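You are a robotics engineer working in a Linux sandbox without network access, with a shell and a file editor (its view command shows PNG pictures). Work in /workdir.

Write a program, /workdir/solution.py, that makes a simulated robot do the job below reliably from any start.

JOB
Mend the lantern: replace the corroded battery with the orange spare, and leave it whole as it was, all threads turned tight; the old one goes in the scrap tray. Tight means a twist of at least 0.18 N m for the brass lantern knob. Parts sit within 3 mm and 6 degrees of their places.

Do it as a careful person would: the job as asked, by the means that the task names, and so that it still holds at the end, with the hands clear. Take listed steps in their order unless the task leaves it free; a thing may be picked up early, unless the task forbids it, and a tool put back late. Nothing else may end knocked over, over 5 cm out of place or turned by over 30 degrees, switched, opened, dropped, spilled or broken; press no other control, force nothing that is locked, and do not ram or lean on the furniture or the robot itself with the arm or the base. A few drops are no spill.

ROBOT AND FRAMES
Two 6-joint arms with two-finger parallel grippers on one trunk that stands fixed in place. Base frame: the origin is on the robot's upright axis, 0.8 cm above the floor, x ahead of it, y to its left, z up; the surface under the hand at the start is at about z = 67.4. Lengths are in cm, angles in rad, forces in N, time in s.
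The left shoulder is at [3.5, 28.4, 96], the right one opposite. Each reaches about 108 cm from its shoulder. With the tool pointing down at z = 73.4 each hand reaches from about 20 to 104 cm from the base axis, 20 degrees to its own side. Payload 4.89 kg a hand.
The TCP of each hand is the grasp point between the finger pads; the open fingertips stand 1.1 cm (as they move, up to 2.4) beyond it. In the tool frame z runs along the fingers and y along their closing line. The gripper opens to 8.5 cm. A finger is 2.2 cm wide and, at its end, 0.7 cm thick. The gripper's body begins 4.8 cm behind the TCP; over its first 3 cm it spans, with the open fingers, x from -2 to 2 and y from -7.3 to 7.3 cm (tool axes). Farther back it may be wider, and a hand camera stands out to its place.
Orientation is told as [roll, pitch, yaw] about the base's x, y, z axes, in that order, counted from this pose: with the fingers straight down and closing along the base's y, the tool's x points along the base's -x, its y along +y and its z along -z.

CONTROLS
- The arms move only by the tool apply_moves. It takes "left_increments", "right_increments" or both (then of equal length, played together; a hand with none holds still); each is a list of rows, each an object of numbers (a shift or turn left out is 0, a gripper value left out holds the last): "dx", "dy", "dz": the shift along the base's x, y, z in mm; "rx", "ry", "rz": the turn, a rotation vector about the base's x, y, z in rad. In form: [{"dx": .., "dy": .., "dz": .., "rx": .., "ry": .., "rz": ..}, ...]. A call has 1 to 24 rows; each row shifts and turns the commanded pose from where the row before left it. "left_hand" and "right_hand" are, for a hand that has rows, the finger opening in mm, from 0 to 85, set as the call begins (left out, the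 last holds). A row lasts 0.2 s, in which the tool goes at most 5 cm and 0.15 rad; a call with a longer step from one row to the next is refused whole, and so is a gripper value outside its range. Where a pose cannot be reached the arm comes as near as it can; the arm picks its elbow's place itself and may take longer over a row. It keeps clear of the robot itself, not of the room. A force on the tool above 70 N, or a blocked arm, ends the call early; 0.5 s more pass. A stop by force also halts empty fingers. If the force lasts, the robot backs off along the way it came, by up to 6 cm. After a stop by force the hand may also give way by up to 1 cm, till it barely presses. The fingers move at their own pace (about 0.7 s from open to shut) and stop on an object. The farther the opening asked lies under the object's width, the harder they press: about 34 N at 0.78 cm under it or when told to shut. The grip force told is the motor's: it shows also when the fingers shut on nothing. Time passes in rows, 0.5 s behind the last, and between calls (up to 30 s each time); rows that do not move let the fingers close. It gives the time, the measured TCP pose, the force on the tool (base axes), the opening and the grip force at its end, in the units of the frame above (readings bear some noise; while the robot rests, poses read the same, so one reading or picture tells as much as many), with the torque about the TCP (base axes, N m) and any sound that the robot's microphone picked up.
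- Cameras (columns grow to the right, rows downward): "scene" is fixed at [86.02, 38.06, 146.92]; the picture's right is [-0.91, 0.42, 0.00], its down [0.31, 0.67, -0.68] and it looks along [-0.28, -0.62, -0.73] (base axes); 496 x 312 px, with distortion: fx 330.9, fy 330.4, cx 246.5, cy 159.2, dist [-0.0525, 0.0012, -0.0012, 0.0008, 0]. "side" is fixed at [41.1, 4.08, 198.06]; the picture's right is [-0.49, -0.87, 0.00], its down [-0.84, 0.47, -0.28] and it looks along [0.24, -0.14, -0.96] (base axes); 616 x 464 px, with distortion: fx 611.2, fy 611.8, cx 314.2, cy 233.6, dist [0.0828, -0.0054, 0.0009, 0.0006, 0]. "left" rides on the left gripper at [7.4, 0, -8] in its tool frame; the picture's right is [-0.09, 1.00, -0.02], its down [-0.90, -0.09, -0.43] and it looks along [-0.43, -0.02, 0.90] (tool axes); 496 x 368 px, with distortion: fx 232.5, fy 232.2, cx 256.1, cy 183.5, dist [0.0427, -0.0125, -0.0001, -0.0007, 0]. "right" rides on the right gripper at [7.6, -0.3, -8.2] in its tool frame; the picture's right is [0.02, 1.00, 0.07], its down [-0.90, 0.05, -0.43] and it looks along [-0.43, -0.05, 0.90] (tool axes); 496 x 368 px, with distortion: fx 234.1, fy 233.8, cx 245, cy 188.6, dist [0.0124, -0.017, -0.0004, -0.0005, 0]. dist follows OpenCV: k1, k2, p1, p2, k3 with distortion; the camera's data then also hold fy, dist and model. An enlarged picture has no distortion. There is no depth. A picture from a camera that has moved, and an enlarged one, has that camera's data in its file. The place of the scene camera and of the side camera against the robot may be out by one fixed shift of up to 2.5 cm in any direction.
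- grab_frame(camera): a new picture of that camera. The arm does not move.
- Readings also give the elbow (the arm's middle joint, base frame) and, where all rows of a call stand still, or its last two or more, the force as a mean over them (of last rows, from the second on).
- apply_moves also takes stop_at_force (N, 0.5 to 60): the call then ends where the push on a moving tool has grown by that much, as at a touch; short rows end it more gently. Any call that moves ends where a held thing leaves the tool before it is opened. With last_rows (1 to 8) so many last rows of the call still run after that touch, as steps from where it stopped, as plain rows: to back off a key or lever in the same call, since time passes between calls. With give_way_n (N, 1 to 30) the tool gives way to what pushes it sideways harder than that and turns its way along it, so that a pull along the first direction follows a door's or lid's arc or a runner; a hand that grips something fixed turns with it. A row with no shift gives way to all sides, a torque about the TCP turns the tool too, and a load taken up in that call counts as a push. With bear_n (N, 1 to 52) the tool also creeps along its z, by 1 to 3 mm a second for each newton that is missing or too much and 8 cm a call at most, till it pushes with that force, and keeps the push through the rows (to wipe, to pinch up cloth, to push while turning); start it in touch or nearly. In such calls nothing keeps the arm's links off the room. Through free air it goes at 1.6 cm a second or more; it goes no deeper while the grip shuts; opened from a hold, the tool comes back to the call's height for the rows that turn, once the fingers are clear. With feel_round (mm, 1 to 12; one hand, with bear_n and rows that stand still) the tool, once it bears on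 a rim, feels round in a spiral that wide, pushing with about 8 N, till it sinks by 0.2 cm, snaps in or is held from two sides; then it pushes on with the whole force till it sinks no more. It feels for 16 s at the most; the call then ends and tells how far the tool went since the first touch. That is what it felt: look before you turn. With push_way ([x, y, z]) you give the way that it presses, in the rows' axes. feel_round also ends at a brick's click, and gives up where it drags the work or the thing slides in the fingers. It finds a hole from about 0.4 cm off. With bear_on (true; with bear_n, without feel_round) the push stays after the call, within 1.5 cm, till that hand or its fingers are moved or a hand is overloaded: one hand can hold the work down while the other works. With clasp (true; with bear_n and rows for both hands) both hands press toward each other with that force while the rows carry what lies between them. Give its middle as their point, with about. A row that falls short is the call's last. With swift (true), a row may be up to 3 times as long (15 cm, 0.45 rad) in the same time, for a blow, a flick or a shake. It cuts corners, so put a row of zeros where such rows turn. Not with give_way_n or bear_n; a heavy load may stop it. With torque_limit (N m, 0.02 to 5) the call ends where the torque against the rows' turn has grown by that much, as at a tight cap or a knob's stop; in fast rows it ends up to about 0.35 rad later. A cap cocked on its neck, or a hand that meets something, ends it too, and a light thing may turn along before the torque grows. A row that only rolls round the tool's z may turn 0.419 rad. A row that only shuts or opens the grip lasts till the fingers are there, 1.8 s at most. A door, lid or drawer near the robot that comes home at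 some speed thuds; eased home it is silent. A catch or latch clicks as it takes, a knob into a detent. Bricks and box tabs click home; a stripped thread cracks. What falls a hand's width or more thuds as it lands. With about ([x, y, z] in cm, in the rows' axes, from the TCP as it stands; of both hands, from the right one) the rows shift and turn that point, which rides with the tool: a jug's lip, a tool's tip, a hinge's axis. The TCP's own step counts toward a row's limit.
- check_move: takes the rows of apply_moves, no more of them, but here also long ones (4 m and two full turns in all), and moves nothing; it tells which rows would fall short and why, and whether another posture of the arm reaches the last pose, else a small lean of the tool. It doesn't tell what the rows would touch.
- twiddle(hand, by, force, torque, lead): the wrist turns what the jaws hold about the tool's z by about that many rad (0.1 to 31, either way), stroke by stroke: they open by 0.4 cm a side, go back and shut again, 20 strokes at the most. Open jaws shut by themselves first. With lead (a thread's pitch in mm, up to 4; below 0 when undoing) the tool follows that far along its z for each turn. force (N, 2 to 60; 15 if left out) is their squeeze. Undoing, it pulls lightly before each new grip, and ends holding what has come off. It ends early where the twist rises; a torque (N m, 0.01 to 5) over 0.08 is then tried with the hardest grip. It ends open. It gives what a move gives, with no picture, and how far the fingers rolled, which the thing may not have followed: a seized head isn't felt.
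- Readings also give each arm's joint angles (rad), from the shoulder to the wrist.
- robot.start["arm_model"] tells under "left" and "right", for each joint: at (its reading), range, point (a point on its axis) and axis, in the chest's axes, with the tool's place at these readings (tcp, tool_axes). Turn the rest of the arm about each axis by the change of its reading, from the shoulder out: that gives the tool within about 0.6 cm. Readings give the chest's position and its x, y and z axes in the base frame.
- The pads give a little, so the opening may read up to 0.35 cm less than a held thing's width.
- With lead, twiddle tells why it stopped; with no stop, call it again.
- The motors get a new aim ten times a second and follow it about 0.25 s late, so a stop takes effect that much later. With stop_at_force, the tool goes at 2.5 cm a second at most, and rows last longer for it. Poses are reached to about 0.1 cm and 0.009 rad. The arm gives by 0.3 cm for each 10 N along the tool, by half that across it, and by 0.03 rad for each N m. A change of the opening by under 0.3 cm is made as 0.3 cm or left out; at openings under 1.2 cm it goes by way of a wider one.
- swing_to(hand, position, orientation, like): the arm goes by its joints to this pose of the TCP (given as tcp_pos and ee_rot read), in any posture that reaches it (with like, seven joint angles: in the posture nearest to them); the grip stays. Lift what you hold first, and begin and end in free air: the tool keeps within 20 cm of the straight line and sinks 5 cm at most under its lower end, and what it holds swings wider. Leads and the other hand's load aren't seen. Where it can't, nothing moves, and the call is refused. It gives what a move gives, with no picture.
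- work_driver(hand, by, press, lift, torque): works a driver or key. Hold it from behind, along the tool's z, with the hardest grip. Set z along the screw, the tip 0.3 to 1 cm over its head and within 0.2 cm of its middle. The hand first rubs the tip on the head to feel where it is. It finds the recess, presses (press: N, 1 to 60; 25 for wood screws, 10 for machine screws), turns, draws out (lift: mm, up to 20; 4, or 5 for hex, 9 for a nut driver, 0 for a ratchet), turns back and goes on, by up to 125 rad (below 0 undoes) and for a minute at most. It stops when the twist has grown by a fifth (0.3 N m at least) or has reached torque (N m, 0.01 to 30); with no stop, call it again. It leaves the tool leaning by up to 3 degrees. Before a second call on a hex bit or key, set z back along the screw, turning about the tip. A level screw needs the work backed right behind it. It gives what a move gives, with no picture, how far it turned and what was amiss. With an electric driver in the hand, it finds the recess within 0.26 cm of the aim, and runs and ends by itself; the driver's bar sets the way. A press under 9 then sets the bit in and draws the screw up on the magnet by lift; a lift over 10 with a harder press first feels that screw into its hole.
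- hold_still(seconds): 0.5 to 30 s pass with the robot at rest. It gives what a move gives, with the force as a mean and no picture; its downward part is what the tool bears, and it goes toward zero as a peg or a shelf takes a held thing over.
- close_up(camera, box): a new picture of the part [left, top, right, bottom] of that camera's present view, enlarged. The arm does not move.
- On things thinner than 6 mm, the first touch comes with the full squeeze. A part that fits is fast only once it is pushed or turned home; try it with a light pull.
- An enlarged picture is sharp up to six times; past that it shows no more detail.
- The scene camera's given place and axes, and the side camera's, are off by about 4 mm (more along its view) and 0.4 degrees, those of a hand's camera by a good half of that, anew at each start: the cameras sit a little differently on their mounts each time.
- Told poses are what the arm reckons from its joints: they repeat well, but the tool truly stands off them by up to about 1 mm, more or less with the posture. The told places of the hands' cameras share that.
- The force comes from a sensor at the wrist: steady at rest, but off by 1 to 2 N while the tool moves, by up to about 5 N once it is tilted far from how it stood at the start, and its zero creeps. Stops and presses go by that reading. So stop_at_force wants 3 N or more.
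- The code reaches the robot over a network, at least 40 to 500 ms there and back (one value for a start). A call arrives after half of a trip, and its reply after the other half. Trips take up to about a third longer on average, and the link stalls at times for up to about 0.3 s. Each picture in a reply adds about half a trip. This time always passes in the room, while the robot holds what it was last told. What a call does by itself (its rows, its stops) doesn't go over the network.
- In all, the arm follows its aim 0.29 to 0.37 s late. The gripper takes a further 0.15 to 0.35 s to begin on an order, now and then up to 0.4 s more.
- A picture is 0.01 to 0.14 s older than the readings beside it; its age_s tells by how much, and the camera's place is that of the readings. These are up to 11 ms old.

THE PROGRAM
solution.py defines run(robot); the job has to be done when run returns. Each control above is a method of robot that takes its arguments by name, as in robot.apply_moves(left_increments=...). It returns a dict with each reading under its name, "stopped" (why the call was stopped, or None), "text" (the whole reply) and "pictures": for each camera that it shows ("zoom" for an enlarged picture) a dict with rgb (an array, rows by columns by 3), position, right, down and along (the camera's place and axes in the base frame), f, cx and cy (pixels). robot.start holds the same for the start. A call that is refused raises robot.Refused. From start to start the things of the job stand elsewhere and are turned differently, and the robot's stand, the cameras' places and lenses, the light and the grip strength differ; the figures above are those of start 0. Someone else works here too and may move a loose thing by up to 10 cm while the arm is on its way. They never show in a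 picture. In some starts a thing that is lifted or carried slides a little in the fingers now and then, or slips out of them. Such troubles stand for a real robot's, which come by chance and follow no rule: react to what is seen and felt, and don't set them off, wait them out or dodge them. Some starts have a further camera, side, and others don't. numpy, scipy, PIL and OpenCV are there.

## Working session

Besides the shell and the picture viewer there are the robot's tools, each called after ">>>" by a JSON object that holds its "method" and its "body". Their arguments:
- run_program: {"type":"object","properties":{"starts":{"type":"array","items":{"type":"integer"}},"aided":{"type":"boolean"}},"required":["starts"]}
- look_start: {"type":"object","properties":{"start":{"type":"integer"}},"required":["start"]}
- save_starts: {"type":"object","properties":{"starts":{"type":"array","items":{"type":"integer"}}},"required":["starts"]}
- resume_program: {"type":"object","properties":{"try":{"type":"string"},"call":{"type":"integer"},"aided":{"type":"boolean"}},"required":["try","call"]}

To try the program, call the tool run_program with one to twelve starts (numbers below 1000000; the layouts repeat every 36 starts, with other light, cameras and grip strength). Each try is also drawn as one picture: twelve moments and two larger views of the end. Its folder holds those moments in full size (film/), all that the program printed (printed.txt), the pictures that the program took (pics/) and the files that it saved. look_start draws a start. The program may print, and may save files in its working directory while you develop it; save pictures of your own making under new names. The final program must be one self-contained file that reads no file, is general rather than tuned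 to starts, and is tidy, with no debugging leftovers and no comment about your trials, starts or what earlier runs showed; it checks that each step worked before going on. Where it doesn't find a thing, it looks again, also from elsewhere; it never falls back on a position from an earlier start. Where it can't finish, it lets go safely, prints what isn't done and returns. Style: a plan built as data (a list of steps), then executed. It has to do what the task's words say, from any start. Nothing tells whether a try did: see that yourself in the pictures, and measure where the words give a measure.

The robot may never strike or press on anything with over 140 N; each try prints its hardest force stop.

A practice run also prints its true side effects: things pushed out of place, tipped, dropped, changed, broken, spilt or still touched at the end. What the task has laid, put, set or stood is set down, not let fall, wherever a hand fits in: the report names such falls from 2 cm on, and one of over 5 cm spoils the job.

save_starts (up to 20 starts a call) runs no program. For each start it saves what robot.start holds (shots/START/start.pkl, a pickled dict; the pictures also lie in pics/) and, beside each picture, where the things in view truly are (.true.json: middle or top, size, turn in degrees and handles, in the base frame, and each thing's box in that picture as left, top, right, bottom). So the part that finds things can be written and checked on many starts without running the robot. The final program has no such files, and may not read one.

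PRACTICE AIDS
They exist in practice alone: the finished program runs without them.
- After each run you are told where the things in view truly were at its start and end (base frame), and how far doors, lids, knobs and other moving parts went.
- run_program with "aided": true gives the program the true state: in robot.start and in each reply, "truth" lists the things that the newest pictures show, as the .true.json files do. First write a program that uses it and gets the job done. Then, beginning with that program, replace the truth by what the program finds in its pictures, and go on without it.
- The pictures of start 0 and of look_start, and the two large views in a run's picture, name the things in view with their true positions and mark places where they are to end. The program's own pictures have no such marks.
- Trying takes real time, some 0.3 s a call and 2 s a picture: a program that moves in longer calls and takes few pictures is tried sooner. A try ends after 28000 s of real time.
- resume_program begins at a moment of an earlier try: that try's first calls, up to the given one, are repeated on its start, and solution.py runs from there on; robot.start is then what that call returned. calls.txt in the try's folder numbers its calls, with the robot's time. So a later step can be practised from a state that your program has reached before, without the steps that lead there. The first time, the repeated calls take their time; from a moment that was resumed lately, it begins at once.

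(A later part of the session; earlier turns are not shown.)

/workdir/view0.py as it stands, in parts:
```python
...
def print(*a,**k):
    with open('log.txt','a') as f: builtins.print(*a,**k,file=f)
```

View /workdir/runs/047_start335/film.png

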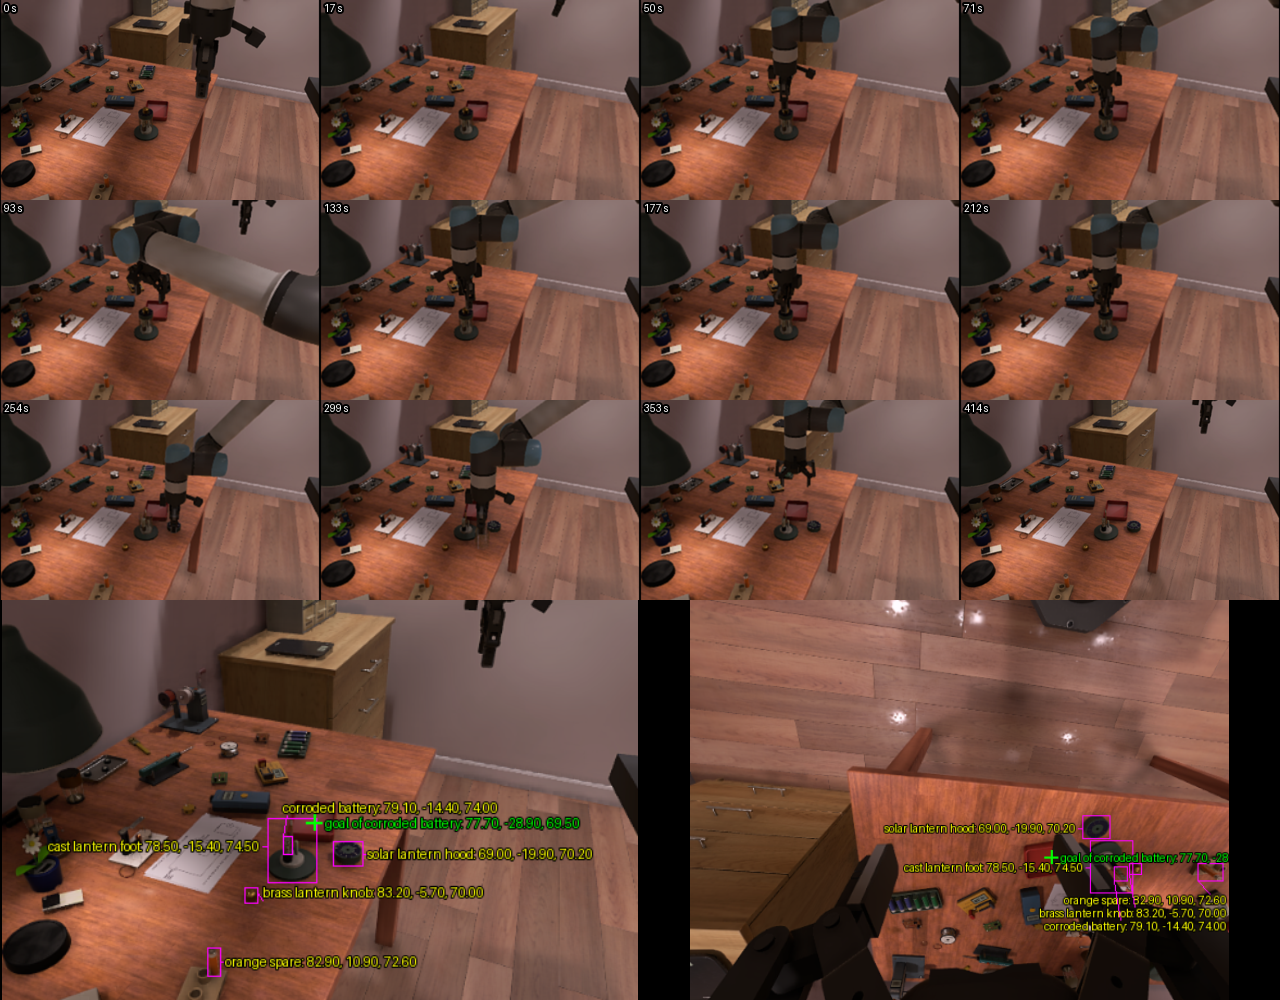

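View /workdir/runs/047_start348/film.png

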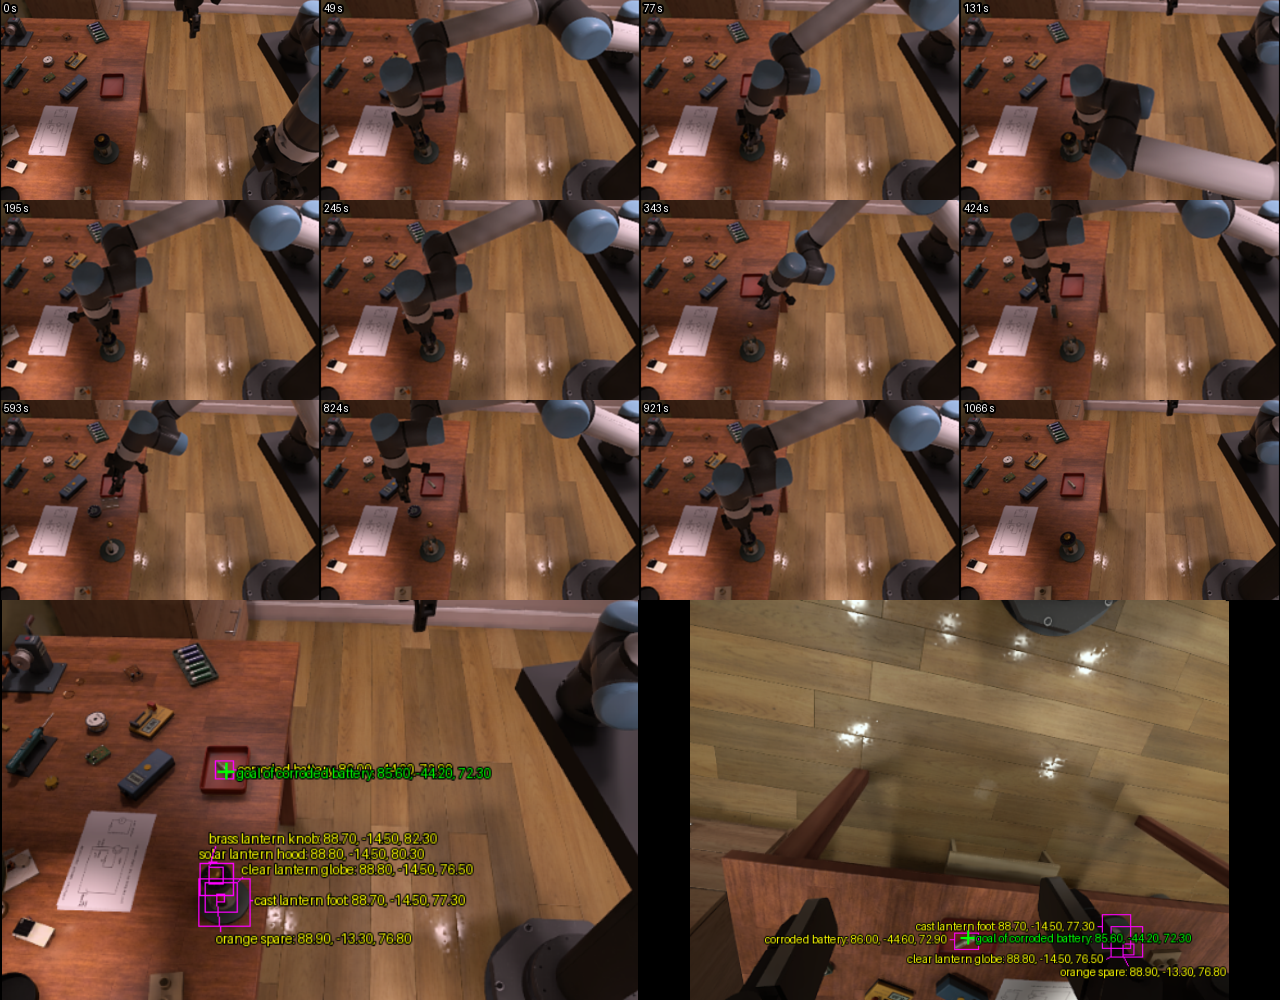

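```bash
cd /workdir && python3 - <<'EOF'
import glob,cv2,numpy as np
fs=sorted(glob.glob('runs/047_start335/pics/*_zoom.png'))[-24:]
ims=[]
for f in fs:
    im=cv2.resize(cv2.imread(f),(320,238)); im=(255*(im/255.)**0.7).astype(np.uint8)
    cv2.putText(im,f.split('/')[-1][:3],(4,16),0,0.6,(0,255,255),2); ims.append(im)
cv2.imwrite('v/m335.png',np.vstack([np.hstack(ims[i:i+6]) for i in range(0,24,6)]))
# end-state against start-state, relative to the foot (numbers from run 047's report)
D={
336:((81.0,10.1,78.0,-114),(77.3,81.1,83.2),(81.5,11.2,77.6),(82.5,10.7,78.0,-114),(82.6,10.7,77.3),(82.6,10.8,81.1),(82.5,10.7,83.1),(83.0,11.8,77.6)),
337:((75.9,13.1,72.6,-59),(71.9,75.6,77.6),(75.3,14.1,72.2),(76.2,12.9,72.6,-66),(76.2,12.8,71.9),(76.2,12.9,75.6),(76.2,12.9,77.5),(75.7,14.0,72.2)),
346:((70.6,6.5,72.1,-109),(71.4,74.9,76.9),(70.9,7.6,71.7),(70.7,6.5,72.1,-108),(70.6,6.5,71.4),(70.6,6.5,74.9),(70.7,6.5,76.7),(71.0,7.7,71.7)),
347:((72.2,5.4,70.2,-81),(69.5,73.1,75.1),(72.0,6.6,69.8),(72.4,5.5,70.2,-85),(72.5,5.5,69.5),(72.5,5.5,73.1),(72.4,5.5,74.9),(72.3,6.7,69.8)),
348:((90.8,-14.1,77.3,-99),(76.6,80.3,82.3),(91.0,-12.9,76.8),(88.7,-14.5,77.3,-99),(88.8,-14.5,76.5),(88.8,-14.5,80.3),(88.7,-14.5,82.3),(88.9,-13.3,76.8)),
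349:((87.3,-23.3,72.1,-34),(71.4,75.1,76.9),(86.3,-22.6,71.7),(87.6,-23.3,72.1,-40),(87.6,-23.3,71.4),(87.6,-23.3,75.0),(87.6,-23.3,76.9),(86.7,-22.5,71.7)),
350:((87.3,24.1,71.4,-59),(70.7,74.2,76.1),(86.6,25.1,71.0),(87.4,24.1,71.4,-59),(87.5,24.1,70.7),(87.4,24.1,74.1),(87.4,24.1,75.9),(86.8,25.2,71.0)),
351:((74.8,6.6,71.8,-91),(71.1,74.6,76.5),(74.8,7.8,71.4),(74.9,6.3,71.8,-88),(75.0,6.3,71.1),(75.0,6.2,74.6),(74.9,6.3,76.4),(74.9,7.5,71.4)),
352:((87.9,-12.4,73.0,-59),(72.4,75.8,77.6),None,(87.9,-12.2,73.0,-76),(87.8,-12.2,72.4),(87.8,-12.2,75.8),(87.9,-12.2,77.6),(87.6,-11.0,72.7)),
353:((78.4,3.5,71.6,-103),(70.9,74.5,76.5),(78.7,4.7,71.2),(78.5,3.5,71.6,-97),(78.5,3.5,70.9),(78.5,3.5,74.5),(78.5,3.5,76.4),(78.6,4.7,71.2)),
369:((85.9,-2.2,78.0,-98),(77.2,81.1,83.2),None,(83.7,-2.6,78.0,-104),(83.6,-2.7,77.2),(83.7,-2.7,81.0),(83.7,-2.6,83.0),(84.0,-1.4,77.5))}
for s,(f0,z0,c0,f,g,h,k,c) in D.items():
    e=[np.linalg.norm(np.subtract(p,(f[0],f[1],z))) for p,z in zip((g,h,k),z0)]
    a=np.radians(f[3]+180); seat=(f[0]+1.2*np.cos(a),f[1]+1.2*np.sin(a),c0[2] if c0 else f[2]-0.4)
    print(s,'globe,hood,knob',np.round(e,2),'spare',round(np.linalg.norm(np.subtract(c,seat)),2),'foot moved',round(np.hypot(f[0]-f0[0],f[1]-f0[1]),1),'turned',f[3]-f0[3])
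EOF
cmp solution.py runs/047_start369/solution.py && cmp solution.py solution_047.py && echo "solution.py is the tested file"
```

```text
336 globe,hood,knob [0.1  0.14 0.1 ] spare 0.01 foot moved 1.6 turned 0
337 globe,hood,knob [0.1 0.  0.1] spare 0.01 foot moved 0.4 turned -7
346 globe,hood,knob [0.1 0.1 0.2] spare 0.09 foot moved 0.1 turned 1
347 globe,hood,knob [0.1 0.1 0.2] spare 0.01 foot moved 0.2 turned -4
348 globe,hood,knob [0.14 0.1  0.  ] spare 0.02 foot moved 2.1 turned 0
349 globe,hood,knob [0.  0.1 0. ] spare 0.03 foot moved 0.3 turned -6
350 globe,hood,knob [0.1 0.1 0.2] spare 0.07 foot moved 0.1 turned 0
351 globe,hood,knob [0.1  0.14 0.1 ] spare 0.04 foot moved 0.3 turned 3
352 globe,hood,knob [0.1 0.1 0. ] spare 0.11 foot moved 0.2 turned -17
353 globe,hood,knob [0.  0.  0.1] spare 0.05 foot moved 0.1 turned 6
369 globe,hood,knob [0.14 0.14 0.2 ] spare 0.11 foot moved 2.2 turned -6
solution.py is the tested file
```

View /workdir/v/m335.png

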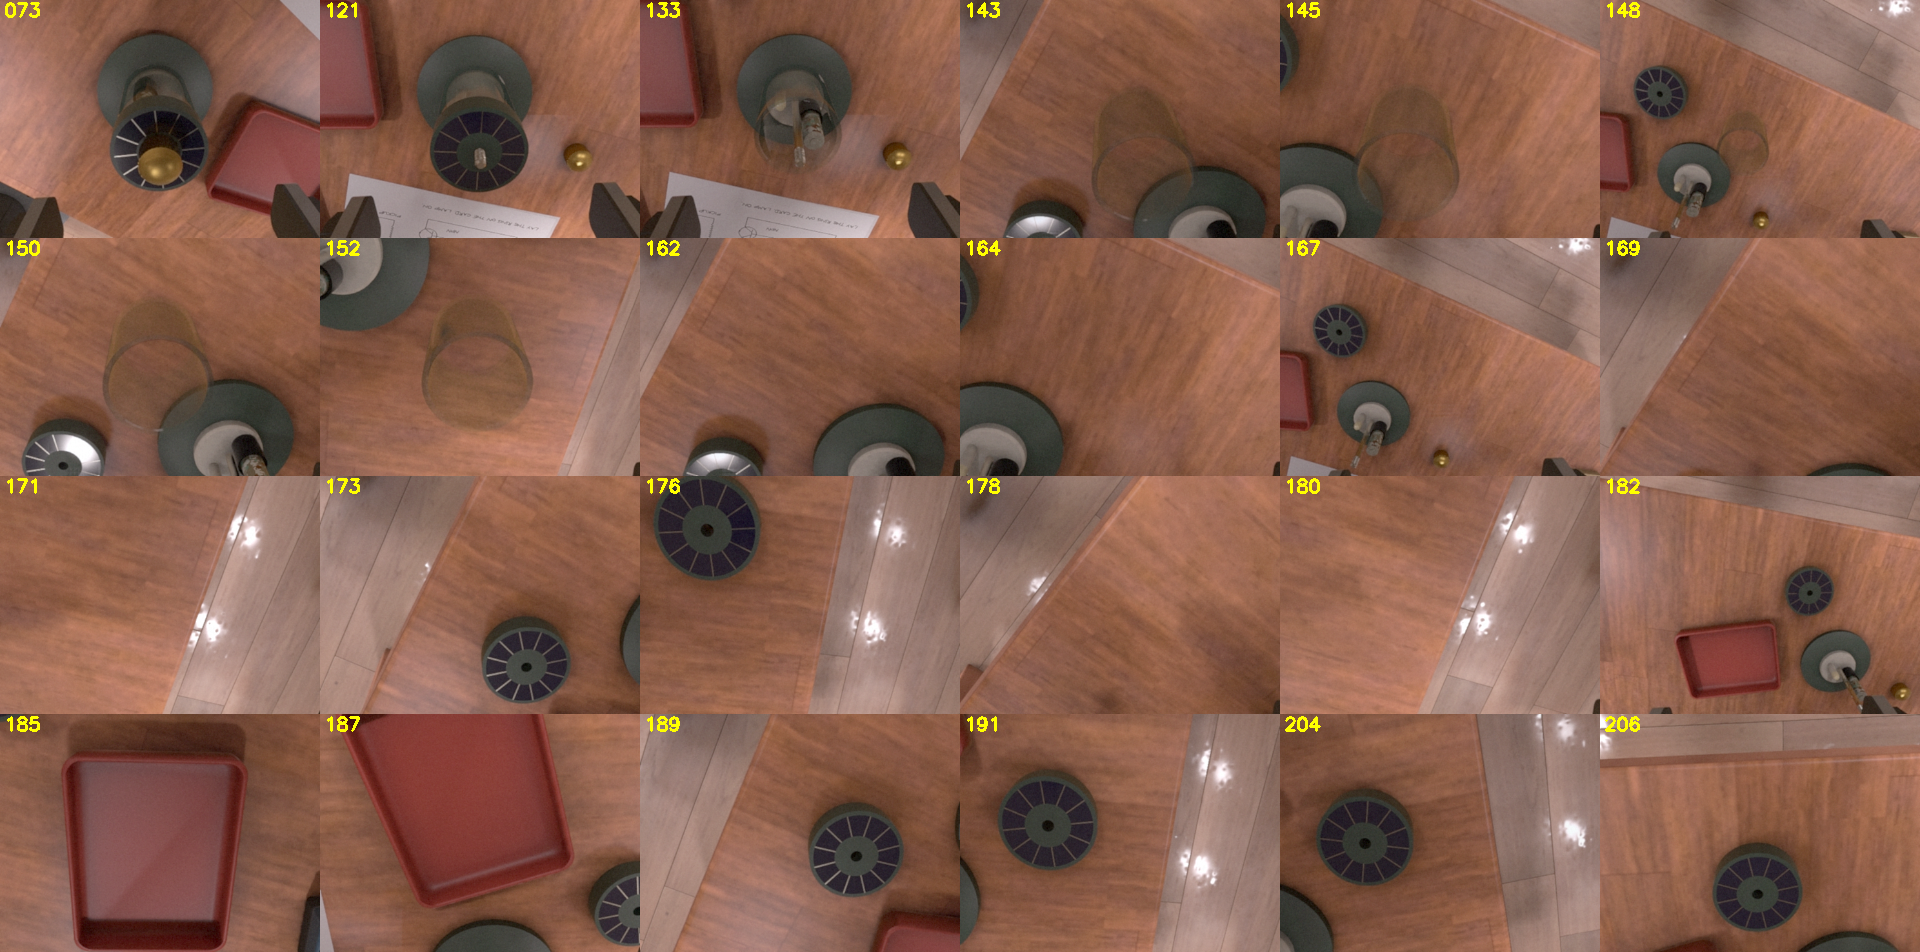

